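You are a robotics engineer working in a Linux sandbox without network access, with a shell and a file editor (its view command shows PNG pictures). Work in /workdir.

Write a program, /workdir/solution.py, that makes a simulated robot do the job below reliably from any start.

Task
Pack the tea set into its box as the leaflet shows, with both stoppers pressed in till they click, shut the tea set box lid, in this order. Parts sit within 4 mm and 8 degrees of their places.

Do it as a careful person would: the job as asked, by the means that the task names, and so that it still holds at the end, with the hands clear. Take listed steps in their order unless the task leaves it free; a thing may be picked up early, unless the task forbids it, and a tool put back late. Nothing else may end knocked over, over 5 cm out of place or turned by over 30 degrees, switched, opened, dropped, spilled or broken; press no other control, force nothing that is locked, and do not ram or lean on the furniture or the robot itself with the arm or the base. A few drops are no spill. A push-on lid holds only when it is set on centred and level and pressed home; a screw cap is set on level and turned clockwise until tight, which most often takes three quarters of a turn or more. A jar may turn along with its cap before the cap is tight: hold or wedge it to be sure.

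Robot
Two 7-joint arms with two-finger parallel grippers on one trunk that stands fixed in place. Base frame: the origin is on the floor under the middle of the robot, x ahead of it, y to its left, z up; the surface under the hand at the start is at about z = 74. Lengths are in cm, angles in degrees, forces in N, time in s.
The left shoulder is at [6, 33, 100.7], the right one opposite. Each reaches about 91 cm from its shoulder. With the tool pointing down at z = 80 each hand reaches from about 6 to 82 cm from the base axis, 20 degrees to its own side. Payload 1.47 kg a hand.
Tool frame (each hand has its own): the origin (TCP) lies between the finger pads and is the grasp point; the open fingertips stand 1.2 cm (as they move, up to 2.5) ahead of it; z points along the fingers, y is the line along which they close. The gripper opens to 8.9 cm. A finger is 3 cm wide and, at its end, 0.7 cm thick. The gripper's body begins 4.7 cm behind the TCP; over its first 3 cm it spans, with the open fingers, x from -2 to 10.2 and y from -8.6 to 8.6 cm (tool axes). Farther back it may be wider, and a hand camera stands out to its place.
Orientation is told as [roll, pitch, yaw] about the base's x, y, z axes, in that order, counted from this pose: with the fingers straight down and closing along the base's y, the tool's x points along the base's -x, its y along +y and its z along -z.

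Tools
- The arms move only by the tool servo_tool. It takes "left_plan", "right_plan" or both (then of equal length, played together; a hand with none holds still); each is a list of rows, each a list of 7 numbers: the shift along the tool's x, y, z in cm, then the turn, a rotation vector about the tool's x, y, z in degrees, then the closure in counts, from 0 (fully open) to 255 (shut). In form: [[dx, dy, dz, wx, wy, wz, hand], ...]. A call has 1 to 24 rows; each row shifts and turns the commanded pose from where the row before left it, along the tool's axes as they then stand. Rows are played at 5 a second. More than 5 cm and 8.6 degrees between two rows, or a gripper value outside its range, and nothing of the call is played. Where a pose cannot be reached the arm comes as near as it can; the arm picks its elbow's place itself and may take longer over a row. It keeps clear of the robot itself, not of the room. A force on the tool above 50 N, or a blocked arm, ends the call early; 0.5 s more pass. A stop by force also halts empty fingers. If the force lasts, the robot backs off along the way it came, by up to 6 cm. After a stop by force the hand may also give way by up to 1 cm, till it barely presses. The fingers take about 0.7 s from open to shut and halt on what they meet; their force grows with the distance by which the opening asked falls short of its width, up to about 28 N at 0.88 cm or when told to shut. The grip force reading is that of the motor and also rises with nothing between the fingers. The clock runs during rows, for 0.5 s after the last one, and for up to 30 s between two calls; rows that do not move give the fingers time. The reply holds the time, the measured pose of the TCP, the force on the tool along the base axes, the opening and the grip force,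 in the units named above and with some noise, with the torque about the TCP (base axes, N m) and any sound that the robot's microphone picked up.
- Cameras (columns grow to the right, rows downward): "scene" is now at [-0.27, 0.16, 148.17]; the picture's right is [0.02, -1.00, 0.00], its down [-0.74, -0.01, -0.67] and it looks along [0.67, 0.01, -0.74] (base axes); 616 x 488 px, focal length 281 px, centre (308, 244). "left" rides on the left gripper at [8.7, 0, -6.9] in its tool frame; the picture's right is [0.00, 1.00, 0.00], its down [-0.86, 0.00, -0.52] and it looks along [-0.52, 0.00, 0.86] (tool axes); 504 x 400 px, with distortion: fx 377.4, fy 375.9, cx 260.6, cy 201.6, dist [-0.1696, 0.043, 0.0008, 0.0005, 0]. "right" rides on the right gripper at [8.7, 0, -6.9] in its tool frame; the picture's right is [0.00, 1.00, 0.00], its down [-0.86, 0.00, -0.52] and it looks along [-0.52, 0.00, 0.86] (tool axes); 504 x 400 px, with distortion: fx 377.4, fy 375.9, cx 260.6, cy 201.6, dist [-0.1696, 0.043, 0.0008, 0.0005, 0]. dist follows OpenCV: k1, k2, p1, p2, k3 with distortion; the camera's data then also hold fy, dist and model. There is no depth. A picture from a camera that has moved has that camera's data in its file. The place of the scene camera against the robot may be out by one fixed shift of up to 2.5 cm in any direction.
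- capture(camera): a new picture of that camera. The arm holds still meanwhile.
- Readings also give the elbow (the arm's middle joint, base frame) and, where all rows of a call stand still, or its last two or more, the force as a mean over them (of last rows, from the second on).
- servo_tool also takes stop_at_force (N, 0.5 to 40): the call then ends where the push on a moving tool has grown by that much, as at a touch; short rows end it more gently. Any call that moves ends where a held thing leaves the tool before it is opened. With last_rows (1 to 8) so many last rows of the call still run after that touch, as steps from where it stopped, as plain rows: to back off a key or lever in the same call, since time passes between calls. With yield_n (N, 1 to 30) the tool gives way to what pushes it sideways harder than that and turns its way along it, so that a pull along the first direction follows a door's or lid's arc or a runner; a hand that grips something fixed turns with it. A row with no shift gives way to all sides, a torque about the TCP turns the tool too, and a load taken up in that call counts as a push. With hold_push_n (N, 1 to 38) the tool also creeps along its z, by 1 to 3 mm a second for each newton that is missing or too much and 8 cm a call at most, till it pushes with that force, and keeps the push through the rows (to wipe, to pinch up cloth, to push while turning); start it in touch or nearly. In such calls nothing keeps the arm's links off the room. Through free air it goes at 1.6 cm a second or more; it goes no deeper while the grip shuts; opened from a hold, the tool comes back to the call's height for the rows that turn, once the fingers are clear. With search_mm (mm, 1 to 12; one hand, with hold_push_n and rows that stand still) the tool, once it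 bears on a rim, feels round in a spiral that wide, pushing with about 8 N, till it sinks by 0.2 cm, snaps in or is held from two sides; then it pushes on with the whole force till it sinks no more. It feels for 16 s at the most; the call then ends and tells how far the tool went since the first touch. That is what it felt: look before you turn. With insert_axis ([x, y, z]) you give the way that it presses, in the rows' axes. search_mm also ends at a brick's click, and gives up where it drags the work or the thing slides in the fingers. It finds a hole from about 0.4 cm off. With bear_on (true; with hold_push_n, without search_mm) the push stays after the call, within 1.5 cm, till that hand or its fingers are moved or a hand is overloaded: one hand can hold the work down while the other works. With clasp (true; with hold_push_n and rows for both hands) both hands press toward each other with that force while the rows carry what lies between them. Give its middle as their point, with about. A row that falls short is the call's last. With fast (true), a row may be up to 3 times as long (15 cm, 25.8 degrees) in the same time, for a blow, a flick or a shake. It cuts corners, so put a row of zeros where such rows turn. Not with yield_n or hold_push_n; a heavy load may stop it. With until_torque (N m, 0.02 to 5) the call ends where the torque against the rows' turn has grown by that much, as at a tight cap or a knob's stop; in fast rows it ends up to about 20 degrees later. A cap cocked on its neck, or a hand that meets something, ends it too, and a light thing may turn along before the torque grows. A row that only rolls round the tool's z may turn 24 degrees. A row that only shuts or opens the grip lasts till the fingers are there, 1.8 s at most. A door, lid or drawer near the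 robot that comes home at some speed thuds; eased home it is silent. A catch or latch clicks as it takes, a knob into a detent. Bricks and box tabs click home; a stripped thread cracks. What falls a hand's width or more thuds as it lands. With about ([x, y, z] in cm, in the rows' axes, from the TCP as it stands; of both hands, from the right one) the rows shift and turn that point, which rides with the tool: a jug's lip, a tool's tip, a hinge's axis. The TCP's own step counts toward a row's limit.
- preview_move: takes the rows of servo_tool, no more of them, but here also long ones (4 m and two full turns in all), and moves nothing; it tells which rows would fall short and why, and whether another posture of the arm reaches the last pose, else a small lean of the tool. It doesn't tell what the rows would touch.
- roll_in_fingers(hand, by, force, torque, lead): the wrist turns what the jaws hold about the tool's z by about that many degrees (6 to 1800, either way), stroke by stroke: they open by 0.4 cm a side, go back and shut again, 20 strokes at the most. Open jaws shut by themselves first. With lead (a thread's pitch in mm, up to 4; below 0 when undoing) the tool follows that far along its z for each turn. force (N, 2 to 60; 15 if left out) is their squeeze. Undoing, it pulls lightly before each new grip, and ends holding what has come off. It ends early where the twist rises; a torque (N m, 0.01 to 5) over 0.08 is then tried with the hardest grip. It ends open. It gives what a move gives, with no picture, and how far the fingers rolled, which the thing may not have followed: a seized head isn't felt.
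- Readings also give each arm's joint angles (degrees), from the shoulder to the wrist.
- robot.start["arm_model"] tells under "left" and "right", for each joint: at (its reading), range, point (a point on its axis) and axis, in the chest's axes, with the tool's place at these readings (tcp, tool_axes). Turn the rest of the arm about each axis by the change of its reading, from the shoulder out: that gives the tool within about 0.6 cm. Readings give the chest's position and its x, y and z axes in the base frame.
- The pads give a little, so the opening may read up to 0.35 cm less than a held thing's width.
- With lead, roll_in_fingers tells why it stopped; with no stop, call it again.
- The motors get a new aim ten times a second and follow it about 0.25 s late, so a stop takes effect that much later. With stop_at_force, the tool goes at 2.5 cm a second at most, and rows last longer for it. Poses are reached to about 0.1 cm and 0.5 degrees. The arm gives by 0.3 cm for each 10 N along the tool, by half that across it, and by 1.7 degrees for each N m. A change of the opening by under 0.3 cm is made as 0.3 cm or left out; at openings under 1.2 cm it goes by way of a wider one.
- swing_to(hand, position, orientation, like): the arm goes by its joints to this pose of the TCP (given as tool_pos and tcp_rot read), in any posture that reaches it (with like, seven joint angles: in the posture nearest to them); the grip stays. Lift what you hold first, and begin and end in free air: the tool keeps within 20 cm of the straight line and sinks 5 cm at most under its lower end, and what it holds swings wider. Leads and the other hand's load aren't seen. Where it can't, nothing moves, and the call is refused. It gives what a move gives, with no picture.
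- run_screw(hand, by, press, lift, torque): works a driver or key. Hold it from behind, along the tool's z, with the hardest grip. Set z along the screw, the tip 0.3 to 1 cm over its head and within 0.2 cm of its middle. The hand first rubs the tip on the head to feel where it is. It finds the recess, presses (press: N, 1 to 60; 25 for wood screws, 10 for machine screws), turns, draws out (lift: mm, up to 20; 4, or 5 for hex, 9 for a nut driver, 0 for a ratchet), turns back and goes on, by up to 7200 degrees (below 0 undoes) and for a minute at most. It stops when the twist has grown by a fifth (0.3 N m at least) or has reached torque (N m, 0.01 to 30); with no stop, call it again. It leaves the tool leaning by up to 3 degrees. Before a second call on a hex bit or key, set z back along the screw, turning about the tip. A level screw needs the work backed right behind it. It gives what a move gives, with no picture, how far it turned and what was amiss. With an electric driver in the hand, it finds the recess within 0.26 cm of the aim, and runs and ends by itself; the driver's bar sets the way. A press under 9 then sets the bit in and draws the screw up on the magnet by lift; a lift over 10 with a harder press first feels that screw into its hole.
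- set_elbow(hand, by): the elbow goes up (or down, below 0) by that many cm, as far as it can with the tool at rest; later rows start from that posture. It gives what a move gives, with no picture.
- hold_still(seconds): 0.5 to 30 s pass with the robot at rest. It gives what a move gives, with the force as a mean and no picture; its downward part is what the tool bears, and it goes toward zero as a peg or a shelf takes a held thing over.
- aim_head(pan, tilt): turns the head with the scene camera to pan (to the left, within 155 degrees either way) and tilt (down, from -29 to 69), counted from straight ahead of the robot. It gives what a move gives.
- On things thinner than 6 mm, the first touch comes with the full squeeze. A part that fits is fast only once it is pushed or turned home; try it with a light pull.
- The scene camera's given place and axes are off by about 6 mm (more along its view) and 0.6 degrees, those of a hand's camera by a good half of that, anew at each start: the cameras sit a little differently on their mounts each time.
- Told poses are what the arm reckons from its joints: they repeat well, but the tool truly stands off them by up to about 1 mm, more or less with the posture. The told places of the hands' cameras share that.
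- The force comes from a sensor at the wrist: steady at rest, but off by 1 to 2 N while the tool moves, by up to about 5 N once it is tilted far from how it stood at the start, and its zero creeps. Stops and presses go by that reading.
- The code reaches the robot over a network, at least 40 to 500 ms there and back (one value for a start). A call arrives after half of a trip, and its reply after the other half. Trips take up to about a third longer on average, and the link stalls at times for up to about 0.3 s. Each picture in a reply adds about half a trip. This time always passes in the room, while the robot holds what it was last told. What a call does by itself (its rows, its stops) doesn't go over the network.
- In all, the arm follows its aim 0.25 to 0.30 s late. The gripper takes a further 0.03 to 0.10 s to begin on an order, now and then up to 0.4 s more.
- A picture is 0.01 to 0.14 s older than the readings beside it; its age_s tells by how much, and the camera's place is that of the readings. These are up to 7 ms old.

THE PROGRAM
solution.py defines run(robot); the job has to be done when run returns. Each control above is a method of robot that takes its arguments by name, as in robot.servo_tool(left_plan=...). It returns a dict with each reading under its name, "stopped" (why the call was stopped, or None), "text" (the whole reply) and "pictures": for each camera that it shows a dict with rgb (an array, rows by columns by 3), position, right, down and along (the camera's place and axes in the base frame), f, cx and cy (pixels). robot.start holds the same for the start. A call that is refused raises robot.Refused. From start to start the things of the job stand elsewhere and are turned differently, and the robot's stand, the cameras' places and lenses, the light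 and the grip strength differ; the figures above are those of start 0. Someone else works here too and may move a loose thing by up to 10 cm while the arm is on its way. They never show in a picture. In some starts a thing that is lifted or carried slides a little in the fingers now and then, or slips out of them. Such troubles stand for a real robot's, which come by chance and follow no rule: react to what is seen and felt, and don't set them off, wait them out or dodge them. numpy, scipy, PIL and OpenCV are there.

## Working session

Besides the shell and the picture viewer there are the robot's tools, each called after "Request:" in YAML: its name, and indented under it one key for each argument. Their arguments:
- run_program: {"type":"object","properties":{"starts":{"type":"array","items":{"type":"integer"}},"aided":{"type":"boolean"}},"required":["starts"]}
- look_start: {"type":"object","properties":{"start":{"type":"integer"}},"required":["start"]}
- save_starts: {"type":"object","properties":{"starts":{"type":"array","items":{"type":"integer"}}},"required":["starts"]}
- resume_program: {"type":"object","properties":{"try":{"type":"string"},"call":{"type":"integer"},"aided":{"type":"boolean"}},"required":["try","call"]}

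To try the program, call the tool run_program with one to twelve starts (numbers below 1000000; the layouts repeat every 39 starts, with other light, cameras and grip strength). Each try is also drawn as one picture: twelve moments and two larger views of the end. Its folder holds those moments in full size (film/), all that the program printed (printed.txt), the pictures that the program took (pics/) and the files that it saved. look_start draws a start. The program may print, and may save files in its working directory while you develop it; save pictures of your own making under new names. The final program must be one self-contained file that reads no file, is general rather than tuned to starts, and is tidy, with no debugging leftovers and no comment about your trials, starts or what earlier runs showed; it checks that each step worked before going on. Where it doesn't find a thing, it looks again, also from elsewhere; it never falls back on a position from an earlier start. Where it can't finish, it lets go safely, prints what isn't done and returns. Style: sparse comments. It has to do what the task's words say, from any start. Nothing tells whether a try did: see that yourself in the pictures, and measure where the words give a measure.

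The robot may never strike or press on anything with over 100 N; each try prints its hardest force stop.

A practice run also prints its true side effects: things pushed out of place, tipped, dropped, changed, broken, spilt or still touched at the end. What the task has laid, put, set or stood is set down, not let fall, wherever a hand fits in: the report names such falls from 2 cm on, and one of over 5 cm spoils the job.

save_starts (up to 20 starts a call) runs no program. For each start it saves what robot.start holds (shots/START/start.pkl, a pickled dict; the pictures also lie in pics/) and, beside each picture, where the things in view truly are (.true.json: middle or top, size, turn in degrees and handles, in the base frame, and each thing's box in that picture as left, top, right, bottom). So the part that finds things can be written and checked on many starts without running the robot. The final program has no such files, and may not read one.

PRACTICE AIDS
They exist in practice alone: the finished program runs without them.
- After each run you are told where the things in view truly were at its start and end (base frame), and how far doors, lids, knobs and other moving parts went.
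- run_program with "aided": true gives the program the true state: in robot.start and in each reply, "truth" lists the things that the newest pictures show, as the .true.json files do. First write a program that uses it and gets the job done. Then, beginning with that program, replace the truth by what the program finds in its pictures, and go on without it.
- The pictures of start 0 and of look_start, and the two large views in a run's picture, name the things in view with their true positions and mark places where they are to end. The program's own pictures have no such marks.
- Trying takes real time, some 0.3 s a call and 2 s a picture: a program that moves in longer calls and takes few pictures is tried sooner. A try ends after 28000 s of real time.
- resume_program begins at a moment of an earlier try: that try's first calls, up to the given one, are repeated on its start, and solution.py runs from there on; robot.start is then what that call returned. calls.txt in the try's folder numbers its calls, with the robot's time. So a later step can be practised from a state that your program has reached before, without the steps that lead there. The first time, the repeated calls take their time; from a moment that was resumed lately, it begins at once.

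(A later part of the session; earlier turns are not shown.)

```bash
cd /workdir/dev; cat crop.py; cat > ty2.py <<'EOF'
from pics import *
import sys
ims=[]
for a in sys.argv[1:]:
    run,i=a.split(':'); p=pics(run)[int(i)]; v=mkview(p)
    t=[t for t in p['truth'] if t['name']=='celadon pitcher'][0]; c=np.array(t['centre'])
    pose=frame(c-UP*2.62,t['yaw'])
    pose,ag=fit_part([v],PITCHER,pose,(0.3,0.3,0.05,1,1,0),(0.5,0.25,0.12))
    for draw in (0,1):
        cv=Canvas(p,3)
        if draw:
            m=marks_of(v,PITCHER,pose); cv.dots(v.project(apply(pose,m[:,0])),(0,0,255),1)
        x,y=(v.project(apply(pose,(0,0,4.5)))*3).astype(int); h=int(4*v.scale(c)*3)
        im=cv2.copyMakeBorder(cv.im,h,h,h,h,0)[y:y+2*h,x:x+2*h]
        ims.append(cv2.resize(im[::-1,::-1],(400,400),interpolation=cv2.INTER_AREA))
sheet(ims,4)
EOF
./py ty2.py 047_start10:29 047_start7:29 047_start10:31 045_start64:27
```

```text
# crop.py kind run:idx ... : crops round the believed part of that kind
from pics import *
import sys
K={k.name:k for k in KINDS}
def crop(p,k,T,half=8,size=380,t='',draw=True):
    v=mkview(p); c=v.project(apply(T,(0,0,k.height/2))); s=float(v.scale(T[:3,3]))*half; z=size/(2*s)
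    M=np.array([[-z,0,size/2+z*c[0]],[0,-z,size/2+z*c[1]]])
    im=cv2.warpAffine(p['pic']['rgb'][...,::-1].copy(),M,(size,size),flags=cv2.INTER_CUBIC)
    if draw:
      for x in v.project(apply(T,np.r_[silhouette(v,k,T),k.inner,k.marks][:,0])):
        cv2.circle(im,tuple(((M[:,:2]@x+M[:,2])*16).astype(int).tolist()),12,(255,0,255),-1,cv2.LINE_AA,4)
    cv2.putText(im,str(t),(5,20),0,0.6,(0,0,255),2); return im
def pose_in(p,k):
    if p['load'] and p['load'][0]==k.name: return p['tool']@p['load'][1]
    return min((T for n,T,s in p['parts'] if n==k.name),key=lambda T:norm(T[:3,3]-p['tool'][:3,3]))
if __name__=='__main__':
    k=K[sys.argv[1]]; ims=[]
    for a in sys.argv[2:]:
        r,i=a.split(':'); p=pics('024_start'+r+'' if '_' not in r else r)[int(i)] if 1 else 0
        ims.append(crop(p,k,pose_in(p,k),t=a))
    sheet(ims,4)
```

View /workdir/dev/v.png

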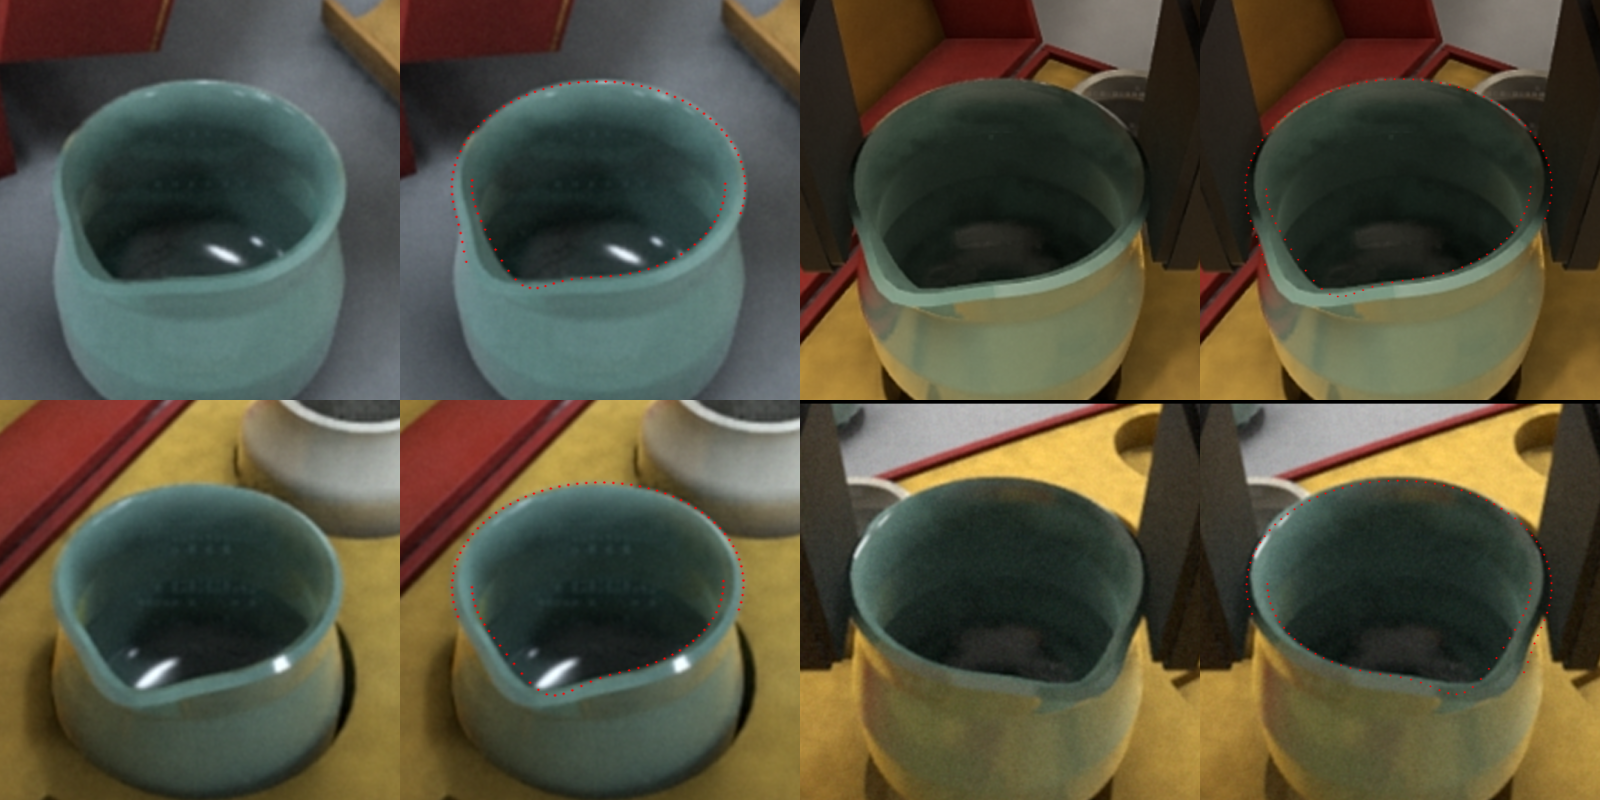

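```bash
cd /workdir; grep -n "def marks_of" -A14 src/c_vision.py; grep -n "def crispness" -A14 src/c_vision.py; grep -n "def fit_part" -A26 src/c_vision.py; grep -n "^def fit(" -A40 src/c_vision.py
```

```text
185:def marks_of(view, kind, pose):
186-    """Edge samples that show how the part is turned, without those that this view hides."""
187-    eye, edges = apply(inverse(pose), view.position), [kind.marks]
188-    if kind is PITCHER:
189-        toward = eye - kind.marks[:, 0]
190-        return kind.marks[(np.cross(kind.marks[:, 1], UP) * toward).sum(1) < 0.12 * norm(toward)]
191-    if not kind.tubes:
192-        return kind.marks
193-    for tube, side in itertools.product(kind.tubes, (1, -1)):
194-        out = np.cross(np.gradient(tube[:, :3], axis=0), eye - tube[:, :3])
195-        edges.append(outline(tube[:, :3] + side * tube[:, 3:] * out / norm(out)[:, None], closed=False))
196-    edges = np.concatenate(edges)
197-    rays = edges[:, None, 0] + np.linspace(0, 8, 17)[:, None] * (eye - edges[:, None, 0]) / norm(eye)
198-    return edges[(norm(rays[..., :2]) > np.interp(rays[..., 2], kind.z, kind.r, 0, 0)).all(1)]
199-
207:def crispness(view, pixels, normals, reach, full=0.1):
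208-    """From 0 to 1, how much more the picture changes across each edge sample than along it."""
209-    across, along = (contrast(view, pixels, d, reach) for d in (normals, normals[..., ::-1] * [-1, 1]))
210-    return np.clip((across - along) / full, 0, 1)
211-
212-
213-def turn_of(view, kind, pose):
214-    """The pose turned so that the part's marks lie on edges, and how clear a match that is."""
215-    turns, reach = np.arange(0, kind.period, 2.0), max(1.2, 0.08 * float(view.scale(pose[:3, 3])))
216-
217-    def match(turned):
218-        marks = marks_of(view, kind, turned)
219-        pixels, normals = on_screen(view, marks, turned)
220-        shown = view.shows(apply(turned, marks[:, 0]))
221-        if kind is POT_LID:
201:def fit_part(views, kind, pose, spread, spans, marks=False, axes=None):
202-    def edges_at(view, T):
203-        return np.r_[silhouette(view, kind, T), kind.inner, marks_of(view, kind, T) if marks else NO_EDGES]
204-    return fit(views, edges_at, pose, spread, spans, axes=axes)
205-
206-
207-def crispness(view, pixels, normals, reach, full=0.1):
208-    """From 0 to 1, how much more the picture changes across each edge sample than along it."""
209-    across, along = (contrast(view, pixels, d, reach) for d in (normals, normals[..., ::-1] * [-1, 1]))
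210-    return np.clip((across - along) / full, 0, 1)
211-
212-
213-def turn_of(view, kind, pose):
214-    """The pose turned so that the part's marks lie on edges, and how clear a match that is."""
215-    turns, reach = np.arange(0, kind.period, 2.0), max(1.2, 0.08 * float(view.scale(pose[:3, 3])))
216-
217-    def match(turned):
218-        marks = marks_of(view, kind, turned)
219-        pixels, normals = on_screen(view, marks, turned)
220-        shown = view.shows(apply(turned, marks[:, 0]))
221-        if kind is POT_LID:
222-            around = np.sort(view.sample(pixels + 1.5 * reach * normals)[:, 2])
223-            return np.nan_to_num(around[1] - view.sample(pixels.mean(0))[2]) * shown.all()
224-        return (crispness(view, pixels, normals, reach, 0.2) - 0.15) @ shown / 30
225-
226-    score = ndimage.gaussian_filter1d([match(pose @ frame(turn=a)) for a in turns], 1, mode='wrap')
227-    best = score.argmax()
160:def fit(views, edges_at, pose, spread, spans, brighter_outside=False, axes=None):
161-    """Move a pose onto the pictures' edges. Gives the pose and the share of edges that agree.
162-
163-    spread holds three shifts and three turns, in the frame of the given axes or that of the pose.
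164-    """
165-    basis = pose if axes is None else axes
166-    offset = inverse(basis) @ pose
167-
168-    def shift(x):
169-        return basis @ frame(x[:3], x[3:]) @ offset
170-
171-    def residuals(x):
172-        return np.concatenate([misfit(view, shift(x), edges) for view, edges in zip(views, found)])
173-
174-    x = np.zeros(6)
175-    for span in spans:
176-        found = [find_edges(view, edges_at(view, shift(x)), shift(x), span, brighter_outside) for view in views]
177-        if sum(len(edges[0]) for edges in found) < 8:
178-            return pose, 0.0
179-        scale = float(views[-1].scale(shift(x)[:3, 3]))
180-        x = adjust(residuals, x, spread, max(0.5, 0.25 * span * scale))
181-    agreeing = (np.abs(residuals(x)) < max(0.9, 0.07 * scale)).sum()
182-    return shift(x), float(agreeing / max(sum(edges[3] for edges in found), 16))
183-
184-
185-def marks_of(view, kind, pose):
186-    """Edge samples that show how the part is turned, without those that this view hides."""
187-    eye, edges = apply(inverse(pose), view.position), [kind.marks]
188-    if kind is PITCHER:
189-        toward = eye - kind.marks[:, 0]
190-        return kind.marks[(np.cross(kind.marks[:, 1], UP) * toward).sum(1) < 0.12 * norm(toward)]
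191-    if not kind.tubes:
192-        return kind.marks
193-    for tube, side in itertools.product(kind.tubes, (1, -1)):
194-        out = np.cross(np.gradient(tube[:, :3], axis=0), eye - tube[:, :3])
195-        edges.append(outline(tube[:, :3] + side * tube[:, 3:] * out / norm(out)[:, None], closed=False))
196-    edges = np.concatenate(edges)
197-    rays = edges[:, None, 0] + np.linspace(0, 8, 17)[:, None] * (eye - edges[:, None, 0]) / norm(eye)
198-    return edges[(norm(rays[..., :2]) > np.interp(rays[..., 2], kind.z, kind.r, 0, 0)).all(1)]
199-
200-
```

```bash
cd /workdir; grep -n "^def find_edges" -A34 src/c_vision.py; grep -n "^def misfit" -A8 src/c_vision.py; cat dev/load.py
```

```text
122:def find_edges(view, edges, pose, span, brighter_outside=False):
123-    """For each sample, where within span cm of it the picture has a step."""
124-    points = apply(pose, edges[:, 0])
125-    pixels, normals = on_screen(view, edges, pose)
126-    reach = max(2.0, span * float(np.median(view.scale(points))))
127-    offsets = np.arange(-np.ceil(2 * reach) - 3, np.ceil(2 * reach) + 4) / 2
128-    lines = view.sample(pixels[:, None] + normals[:, None] * offsets[:, None])
129-    change = lines[:, 4:] - lines[:, :-4]
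130-    strength = np.nan_to_num(change[..., 2] if brighter_outside else step_size(change))
131-    offsets = offsets[2:-2]
132-    peak = (strength[:, 1:-1] >= strength[:, 2:]) & (strength[:, 1:-1] > strength[:, :-2])
133-    merit = peak * np.minimum(strength[:, 1:-1], 0.3) * np.exp(-0.7 * (offsets[1:-1] / reach)**2)
134-    best, rows = merit.argmax(1) + 1, np.arange(len(edges))
135-    before, top, after = (strength[rows, best + k] for k in (-1, 0, 1))
136-    offset = offsets[best] + 0.25 * (before - after) / np.minimum(before - 2 * top + after, -1e-6)
137-    shown = view.shows(points)
138-    found = shown & (merit.max(1) > 0) & (top > 0.04)
139-    return edges[found, 0], (pixels + normals * offset[:, None])[found], normals[found], shown.sum()
140-
141-
142-def misfit(view, pose, found):
143-    points, pixels, normals, _ = found
144-    return ((view.project(apply(pose, points)) - pixels) * normals).sum(1)
145-
146-
147-def adjust(residuals, x, spread, softness):
148-    """Robust least squares; spread tells how far each unknown is expected to be from zero."""
149-    free = np.flatnonzero(spread)
150-    for _ in range(3):
151-        r = residuals(x)
152-        J = np.transpose([(residuals(x + 0.01 * np.eye(len(x))[i]) - r) / 0.01 for i in free])
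153-        weighted = J.T / (1 + (r / softness)**2) / softness**2 / 4
154-        prior = np.asarray(spread, float)[free]**-2
155-        x = x.copy()
156-        x[free] -= np.linalg.solve(weighted @ J + np.diag(prior), weighted @ r + prior * x[free])
142:def misfit(view, pose, found):
143-    points, pixels, normals, _ = found
144-    return ((view.project(apply(pose, points)) - pixels) * normals).sum(1)
145-
146-
147-def adjust(residuals, x, spread, softness):
148-    """Robust least squares; spread tells how far each unknown is expected to be from zero."""
149-    free = np.flatnonzero(spread)
150-    for _ in range(3):
import glob
SRC=''.join(open(f).read() for f in sorted(glob.glob('/workdir/src/*.py')))
open('/tmp/sol_all.py','w').write(SRC)
import sys;sys.path.insert(0,'/tmp')
from sol_all import *
np.set_printoptions(precision=2,suppress=True,linewidth=170)
```

```bash
cd /workdir/dev; cat > ty3.py <<'EOF'
# refit the pitcher's lip on views with the true turn
from pics import *
import sys, sol_all
from scipy.optimize import least_squares
rows=[r for r in pickle.load(open('/tmp/ty1.pkl','rb')) if r[4]>2.2 and r[8]>0.6]
V=[];cache={}
for r in rows:
    if r[0] not in cache: cache={r[0]:pickle.load(open('/workdir/runs/%s/pics.pkl'%r[0],'rb'))}
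    p=dict(cache[r[0]][r[1]]); p['pic']=dict(p['pic'],rgb=cv2.imdecode(p['pic']['rgb'],1)); v=mkview(p)
    t=[t for t in p['truth'] if t['name']=='celadon pitcher'][0]; c=np.array(t['centre'])
    pose,ag=fit_part([v],PITCHER,frame(c-UP*2.62,t['yaw']),(0.3,0.3,0.05,1,1,0),(0.5,0.25,0.12))
    V.append((v,pose,r))
V=V[:90] if len(V)>90 and 0 else V
print(len(V))
a=np.arange(-180,180,4)
def marks(q):
    r0,o0,d0,w0,z0,r1,o1,d1,w1,z1,e=q
    l0=np.exp(-np.abs(a/w0)**e);l1=np.exp(-np.abs(a/w1)**e)
    return np.r_[outline(np.c_[-(r0+o0*l0)*cos(a),-(r0+o0*l0)*sin(a),z0-d0*l0]),outline(np.c_[-(r1+o1*l1)*cos(a),-(r1+o1*l1)*sin(a),z1-d1*l1][::-1])]
def errs(q):
    PITCHER.marks=marks(q);E=[]
    for v,pose,r in V:
        tp,cl=turn_of(v,PITCHER,pose);E.append((wrap(yaw_of(tp)-yaw_of(pose)),cl*float(v.scale(pose[:3,3])),r[5]))
    E=np.array(E);m=E[:,1]>2.7;n=m&(np.abs(E[:,2])<60)
    print(np.round(q,2),'n',m.sum(),'rms %.2f max %.1f'%(np.sqrt((E[m,0]**2).mean()),np.abs(E[m,0]).max()),'near',n.sum(),'rms %.2f'%np.sqrt((E[n,0]**2).mean()),'w %.2f'%E[:,1].mean(),flush=True)
    return E
q=np.array([2.6,0.51,0,18,5.15,2.25,0,0.79,18,5.11,2.])
errs(q)
q=np.array([2.6,0.51,0.1,18,5.15,2.25,0.5,0.2,18,5.11,2.])
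for it in range(4):
    M=marks(q);F=[]
    for v,pose,r in V:
        eye=apply(inverse(pose),v.position);tw=eye-M[:,0]
        idx=np.flatnonzero((np.cross(M[:,1],UP)*tw).sum(1)<0.12*norm(tw))
        f=find_edges(v,M[idx],pose,0.2 if it<2 else 0.12)
        k=np.array([np.abs(M[:,0]-x).sum(1).argmin() for x in f[0]],int)
        F.append((k,f))
    def res(q):
        M=marks(q)
        return np.concatenate([misfit(v,pose,(M[k,0],*f[1:]))/float(v.scale(pose[:3,3])) for (v,pose,r),(k,f) in zip(V,F)])
    q=least_squares(res,q,loss='cauchy',f_scale=0.04,x_scale=[1,1,1,20,1,1,1,1,20,1,2]).x
    E=errs(q)
pickle.dump(q,open('/tmp/lipq.pkl','wb'))
for e,(v,pose,r) in zip(E,V):
    if abs(e[0])>3 and e[1]>2: print(r[:3],e)
EOF
./py ty3.py
```

```text
115
[ 2.6   0.51  0.   18.    5.15  2.25  0.    0.79 18.    5.11  2.  ] n 89 rms 2.08 max 9.0 near 31 rms 2.63 w 4.16
[ 2.61  0.49 -0.02 17.59  5.12  2.25  0.66 -0.23 14.92  5.07  2.08] n 108 rms 2.00 max 7.6 near 35 rms 2.26 w 5.47
[ 2.62  0.49 -0.03 17.66  5.12  2.25  0.73 -0.39 14.87  5.06  2.12] n 109 rms 2.15 max 9.7 near 36 rms 2.52 w 5.62
[ 2.62  0.49 -0.03 17.67  5.12  2.25  0.72 -0.38 15.39  5.06  2.16] n 110 rms 2.09 max 9.6 near 36 rms 2.21 w 5.65
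[ 2.62  0.49 -0.03 17.7   5.12  2.25  0.72 -0.39 15.5   5.06  2.17] n 109 rms 1.83 max 6.3 near 35 rms 1.60 w 5.66
('047_start9', 36, 'sight_load') [-3.42  3.92 32.39]
('046_start4', 34, 'reach_for') [  3.37   3.68 -63.57]
('046_start13', 26, 'sight_load') [  -3.42    5.39 -179.54]
('045_start65', 25, 'pack') [   4.19    4.84 -136.32]
('046_start4', 33, 'close_up') [  4.43   3.61 -86.73]
('045_start65', 22, 'sight_load') [  -5.5     2.92 -135.95]
('046_start53', 39, 'sight_load') [ -3.28   7.14 131.67]
('045_start65', 23, 'sight_load') [  -6.31    2.94 -135.83]
('045_start65', 24, 'sight_load') [  -5.81    2.76 -136.22]
('047_start5', 24, 'sight_load') [9.48 2.55 4.01]
('046_start53', 40, 'pack') [ -5.08   5.95 133.39]
('047_start5', 25, 'sits_well') [6.52 2.69 3.19]
('047_start10', 30, 'sight_load') [  3.27   3.04 -23.02]
```

```bash
cd /workdir/dev; sed -i '/^q=np.array(\[2.6,0.51,0,18/,$d' ty3.py; cat >> ty3.py <<'EOF'
for q in ([2.62,0.5,0,17.5,5.12,2.25,0.5,0,17.5,5.07,2],[2.62,0.5,0,17.5,5.12,2.25,0.5,0,15.5,5.07,2],[2.62,0.5,0,17.5,5.12,2.25,0.6,-0.15,15.5,5.07,2],[2.62,0.5,0,17.5,5.12,2.25,0.55,0,15.5,5.07,1.7]):
    E=errs(np.array(q)); print([(r[0],r[1],r[2],e.round(1).tolist()) for e,(v,pose,r) in zip(E,V) if abs(e[0])>3.5 and e[1]>2.7])
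EOF
./py ty3.py
```

```text
115
[ 2.62  0.5   0.   17.5   5.12  2.25  0.5   0.   17.5   5.07  2.  ] n 95 rms 1.74 max 6.4 near 24 rms 2.17 w 4.67
[('045_start42', 23, 'sight_load', [-3.5, 4.9, 29.6]), ('047_start4', 25, 'sight_load', [-3.8, 4.1, 29.7]), ('045_start42', 26, 'sight_load', [-3.5, 5.0, 15.7]), ('046_start50', 24, 'sight_load', [-3.6, 4.1, 30.5]), ('047_start5', 23, 'reach_for', [-5.1, 5.7, 3.8]), ('046_start4', 33, 'close_up', [4.0, 3.1, -86.7]), ('045_start65', 22, 'sight_load', [-6.1, 3.0, -136.0]), ('045_start65', 23, 'sight_load', [-6.4, 2.9, -135.8]), ('046_start53', 40, 'pack', [-4.0, 4.4, 133.4])]
[ 2.62  0.5   0.   17.5   5.12  2.25  0.5   0.   15.5   5.07  2.  ] n 99 rms 2.11 max 11.1 near 28 rms 2.88 w 4.78
[('046_start50', 24, 'sight_load', [-4.6, 5.1, 30.5]), ('046_start4', 28, 'pack', [-5.6, 2.8, 20.9]), ('047_start5', 23, 'reach_for', [-3.7, 5.4, 3.8]), ('046_start4', 33, 'close_up', [5.6, 3.0, -86.7]), ('045_start65', 22, 'sight_load', [-6.1, 3.0, -136.0]), ('045_start65', 23, 'sight_load', [-6.4, 2.9, -135.8]), ('046_start53', 40, 'pack', [-5.7, 3.9, 133.4]), ('047_start10', 30, 'sight_load', [-11.1, 2.8, -23.0])]
[ 2.62  0.5   0.   17.5   5.12  2.25  0.6  -0.15 15.5   5.07  2.  ] n 102 rms 2.19 max 9.2 near 31 rms 3.14 w 5.16
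[('046_start50', 24, 'sight_load', [-3.7, 4.8, 30.5]), ('047_start9', 37, 'sits_well', [-8.1, 3.2, 33.2]), ('047_start5', 23, 'reach_for', [-4.1, 6.3, 3.8]), ('047_start4', 26, 'sits_well', [-7.3, 3.1, 29.8]), ('046_start4', 33, 'close_up', [4.2, 3.3, -86.7]), ('045_start65', 22, 'sight_load', [-6.1, 3.0, -136.0]), ('045_start65', 23, 'sight_load', [-6.4, 2.9, -135.8]), ('046_start53', 40, 'pack', [-4.8, 4.5, 133.4]), ('047_start10', 30, 'sight_load', [-9.2, 3.0, -23.0])]
[ 2.62  0.5   0.   17.5   5.12  2.25  0.55  0.   15.5   5.07  1.7 ] n 98 rms 1.95 max 8.1 near 28 rms 2.71 w 4.78
[('045_start65', 21, 'reach_for', [-4.1, 7.4, -135.9]), ('046_start50', 24, 'sight_load', [-3.8, 4.2, 30.5]), ('047_start8', 22, 'reach_for', [-3.6, 7.0, -149.7]), ('046_start4', 28, 'pack', [-5.9, 2.9, 20.9]), ('047_start9', 37, 'sits_well', [-8.1, 2.7, 33.2]), ('047_start5', 23, 'reach_for', [-3.9, 6.3, 3.8]), ('046_start4', 33, 'close_up', [4.8, 3.2, -86.7]), ('045_start76', 23, 'reach_for', [-4.5, 3.7, 35.1]), ('045_start65', 22, 'sight_load', [-5.4, 3.0, -136.0])]
```

```bash
cd /workdir/dev; cat ed.py; cat > c25.py <<'EOF'
from ed import *
cut(A,'def pitcher_marks():','def pet_marks():','''def pitcher_marks():
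    """The outer and the inner edge of the rim, with the lip."""
    a = np.arange(-180, 180, 4)
    ring, (outer, inner) = np.c_[-cos(a), -sin(a)], np.exp(-(a[:, None] / [[[17.7]], [[15.5]]])**2)
    return np.r_[outline(np.c_[ring * (2.62 + 0.49 * outer), 0 * a + 5.12]),
                 outline(np.c_[ring * (2.25 + 0.72 * inner), 5.06 + 0.39 * inner][::-1])]


''')
sub(G,'''        for view in views if len(kind.marks) else ():
            turned, clarity = turn_of(view, kind, part.pose)
            if clarity * view.scale(part.at) > max(part.turn_weight, 1.8):
                part.pose, part.turn_weight = turned, clarity * view.scale(part.at)
        return agree
''','''        for view in views if len(kind.marks) else ():
            turned, clarity = turn_of(view, kind, part.pose)
            if clarity * view.scale(part.at) > 1.8:
                part.turn_to(yaw_of(turned), clarity * view.scale(part.at))
        return agree
''')
sub('/workdir/src/e_world.py','''            if clarity * weight > part.turn_weight:
                part.pose, part.turn_weight = frame(part.at, yaw_of(turned)), clarity * weight
''','''            part.turn_to(yaw_of(turned), clarity * weight)
''')
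sub(A,'''    def columns(self):
        """The room''','''    def turn_to(self, yaw, weight):
        """Take in a sighting of its turn: one that agrees is averaged in, a clearer one replaces it."""
        turn = wrap(yaw - yaw_of(self.pose), self.kind.period)
        if abs(turn) < 8 and weight > 0:
            turn *= weight**4 / (weight**4 + self.turn_weight**4)
        elif weight <= self.turn_weight:
            return
        self.pose, self.turn_weight = self.pose @ frame(turn=turn), max(weight, self.turn_weight)

    def columns(self):
        """The room''')
sub(G,'''        if well() and part.turn_seen and kind is not SCOOP:''','''        if well() and part.turn_seen and kind not in (SCOOP, PITCHER):''')
EOF
./py c25.py; grep -n "turn_weight" ../src/*.py; ./py -c "
from load import *
print(PITCHER.marks.shape, PITCHER.marks[[0,45,90,134]])"
```

```text
def sub(f,a,b,n=1):
    f='/workdir/'+f; s=open(f).read(); assert s.count(a)>=1,(f,a); open(f,'w').write(s.replace(a,b,n))
def cut(f,a,b,new):
    f='/workdir/'+f; s=open(f).read(); i=s.index(a); j=s.index(b,i+1) if b else len(s); open(f,'w').write(s[:i]+new+s[j:])
A,B,C,D,E,F,G,T='src/a_models.py src/b_arm.py src/c_vision.py src/d_scene.py src/e_world.py src/f_plan.py src/g_job.py dev/trace.py'.split()
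../src/a_models.py:321:    turn_weight: float = 0      # how well its turn was seen
../src/a_models.py:330:        return self.turn_weight > 2.7 or not len(self.kind.marks)
../src/e_world.py:161:            part.kind, part.trust, part.weight, part.turn_weight = kind, 0, 0, 0
../src/e_world.py:167:            if clarity * weight > part.turn_weight:
../src/e_world.py:168:                part.pose, part.turn_weight = frame(part.at, yaw_of(turned)), clarity * weight
../src/g_job.py:364:            part.pose, part.turn_weight = self.world.seat_pose(part.seat), 0
../src/g_job.py:441:        part.weight = part.turn_weight = 0
(180, 2, 3) [[[ 2.62  0.    5.12]
  [ 0.    1.    0.  ]]

 [[-3.11 -0.    5.12]
  [ 0.   -1.    0.  ]]

 [[ 2.24 -0.16  5.06]
  [-0.07 -1.    0.  ]]

 [[-2.97 -0.    5.45]
  [ 0.    1.    0.  ]]]Traceback (most recent call last):
  File "/workdir/dev/c25.py", line 22, in <module>
    sub('/workdir/src/e_world.py','''            if clarity * weight > part.turn_weight:
    ~~~^^^^^^^^^^^^^^^^^^^^^^^^^^^^^^^^^^^^^^^^^^^^^^^^^^^^^^^^^^^^^^^^^^^^^^^^^^^^^^^^^
                    part.pose, part.turn_weight = frame(part.at, yaw_of(turned)), clarity * weight
                    ^^^^^^^^^^^^^^^^^^^^^^^^^^^^^^^^^^^^^^^^^^^^^^^^^^^^^^^^^^^^^^^^^^^^^^^^^^^^^^
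    ''','''            part.turn_to(yaw_of(turned), clarity * weight)
    ^^^^^^^^^^^^^^^^^^^^^^^^^^^^^^^^^^^^^^^^^^^^^^^^^^^^^^^^^^^^^^^^^
    ''')
    ^^^^
  File "/workdir/dev/ed.py", line 2, in sub
    f='/workdir/'+f; s=open(f).read(); assert s.count(a)>=1,(f,a); open(f,'w').write(s.replace(a,b,n))
                       ~~~~^^^
FileNotFoundError: [Errno 2] No such file or directory: '/workdir//workdir/src/e_world.py'
```

```bash
cd /workdir/dev; python3 - <<'EOF'
s=open('c25.py').read()
i=s.index("sub('/workdir/src/e_world.py'")
s='from ed import *\n'+s[i:].replace("'/workdir/src/e_world.py'","E").replace('**4','**2')
open('c25b.py','w').write(s)
EOF
./py c25b.py; grep -n "turn_weight\|turn_to" ../src/*.py; sh build.sh; ./py mock.py 0 5 2>&1 | tail -5
```

```text
../src/a_models.py:321:    turn_weight: float = 0      # how well its turn was seen
../src/a_models.py:330:        return self.turn_weight > 2.7 or not len(self.kind.marks)
../src/a_models.py:348:    def turn_to(self, yaw, weight):
../src/a_models.py:352:            turn *= weight**2 / (weight**2 + self.turn_weight**2)
../src/a_models.py:353:        elif weight <= self.turn_weight:
../src/a_models.py:355:        self.pose, self.turn_weight = self.pose @ frame(turn=turn), max(weight, self.turn_weight)
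../src/e_world.py:161:            part.kind, part.trust, part.weight, part.turn_weight = kind, 0, 0, 0
../src/e_world.py:167:            part.turn_to(yaw_of(turned), clarity * weight)
../src/g_job.py:356:                part.turn_to(yaw_of(turned), clarity * view.scale(part.at))
../src/g_job.py:364:            part.pose, part.turn_weight = self.world.seat_pose(part.seat), 0
../src/g_job.py:441:        part.weight = part.turn_weight = 0
0 calls 317 pics 48 cpu 36 lid 0  S:pot lidx2 | Lr20 | Ll0 | !317 The tea set is packed and the lid is shut.
5 calls 285 pics 44 cpu 26 lid 0  S:scoop | hook r -15 | Ll0 | !285 The tea set is packed and the lid is shut.
```

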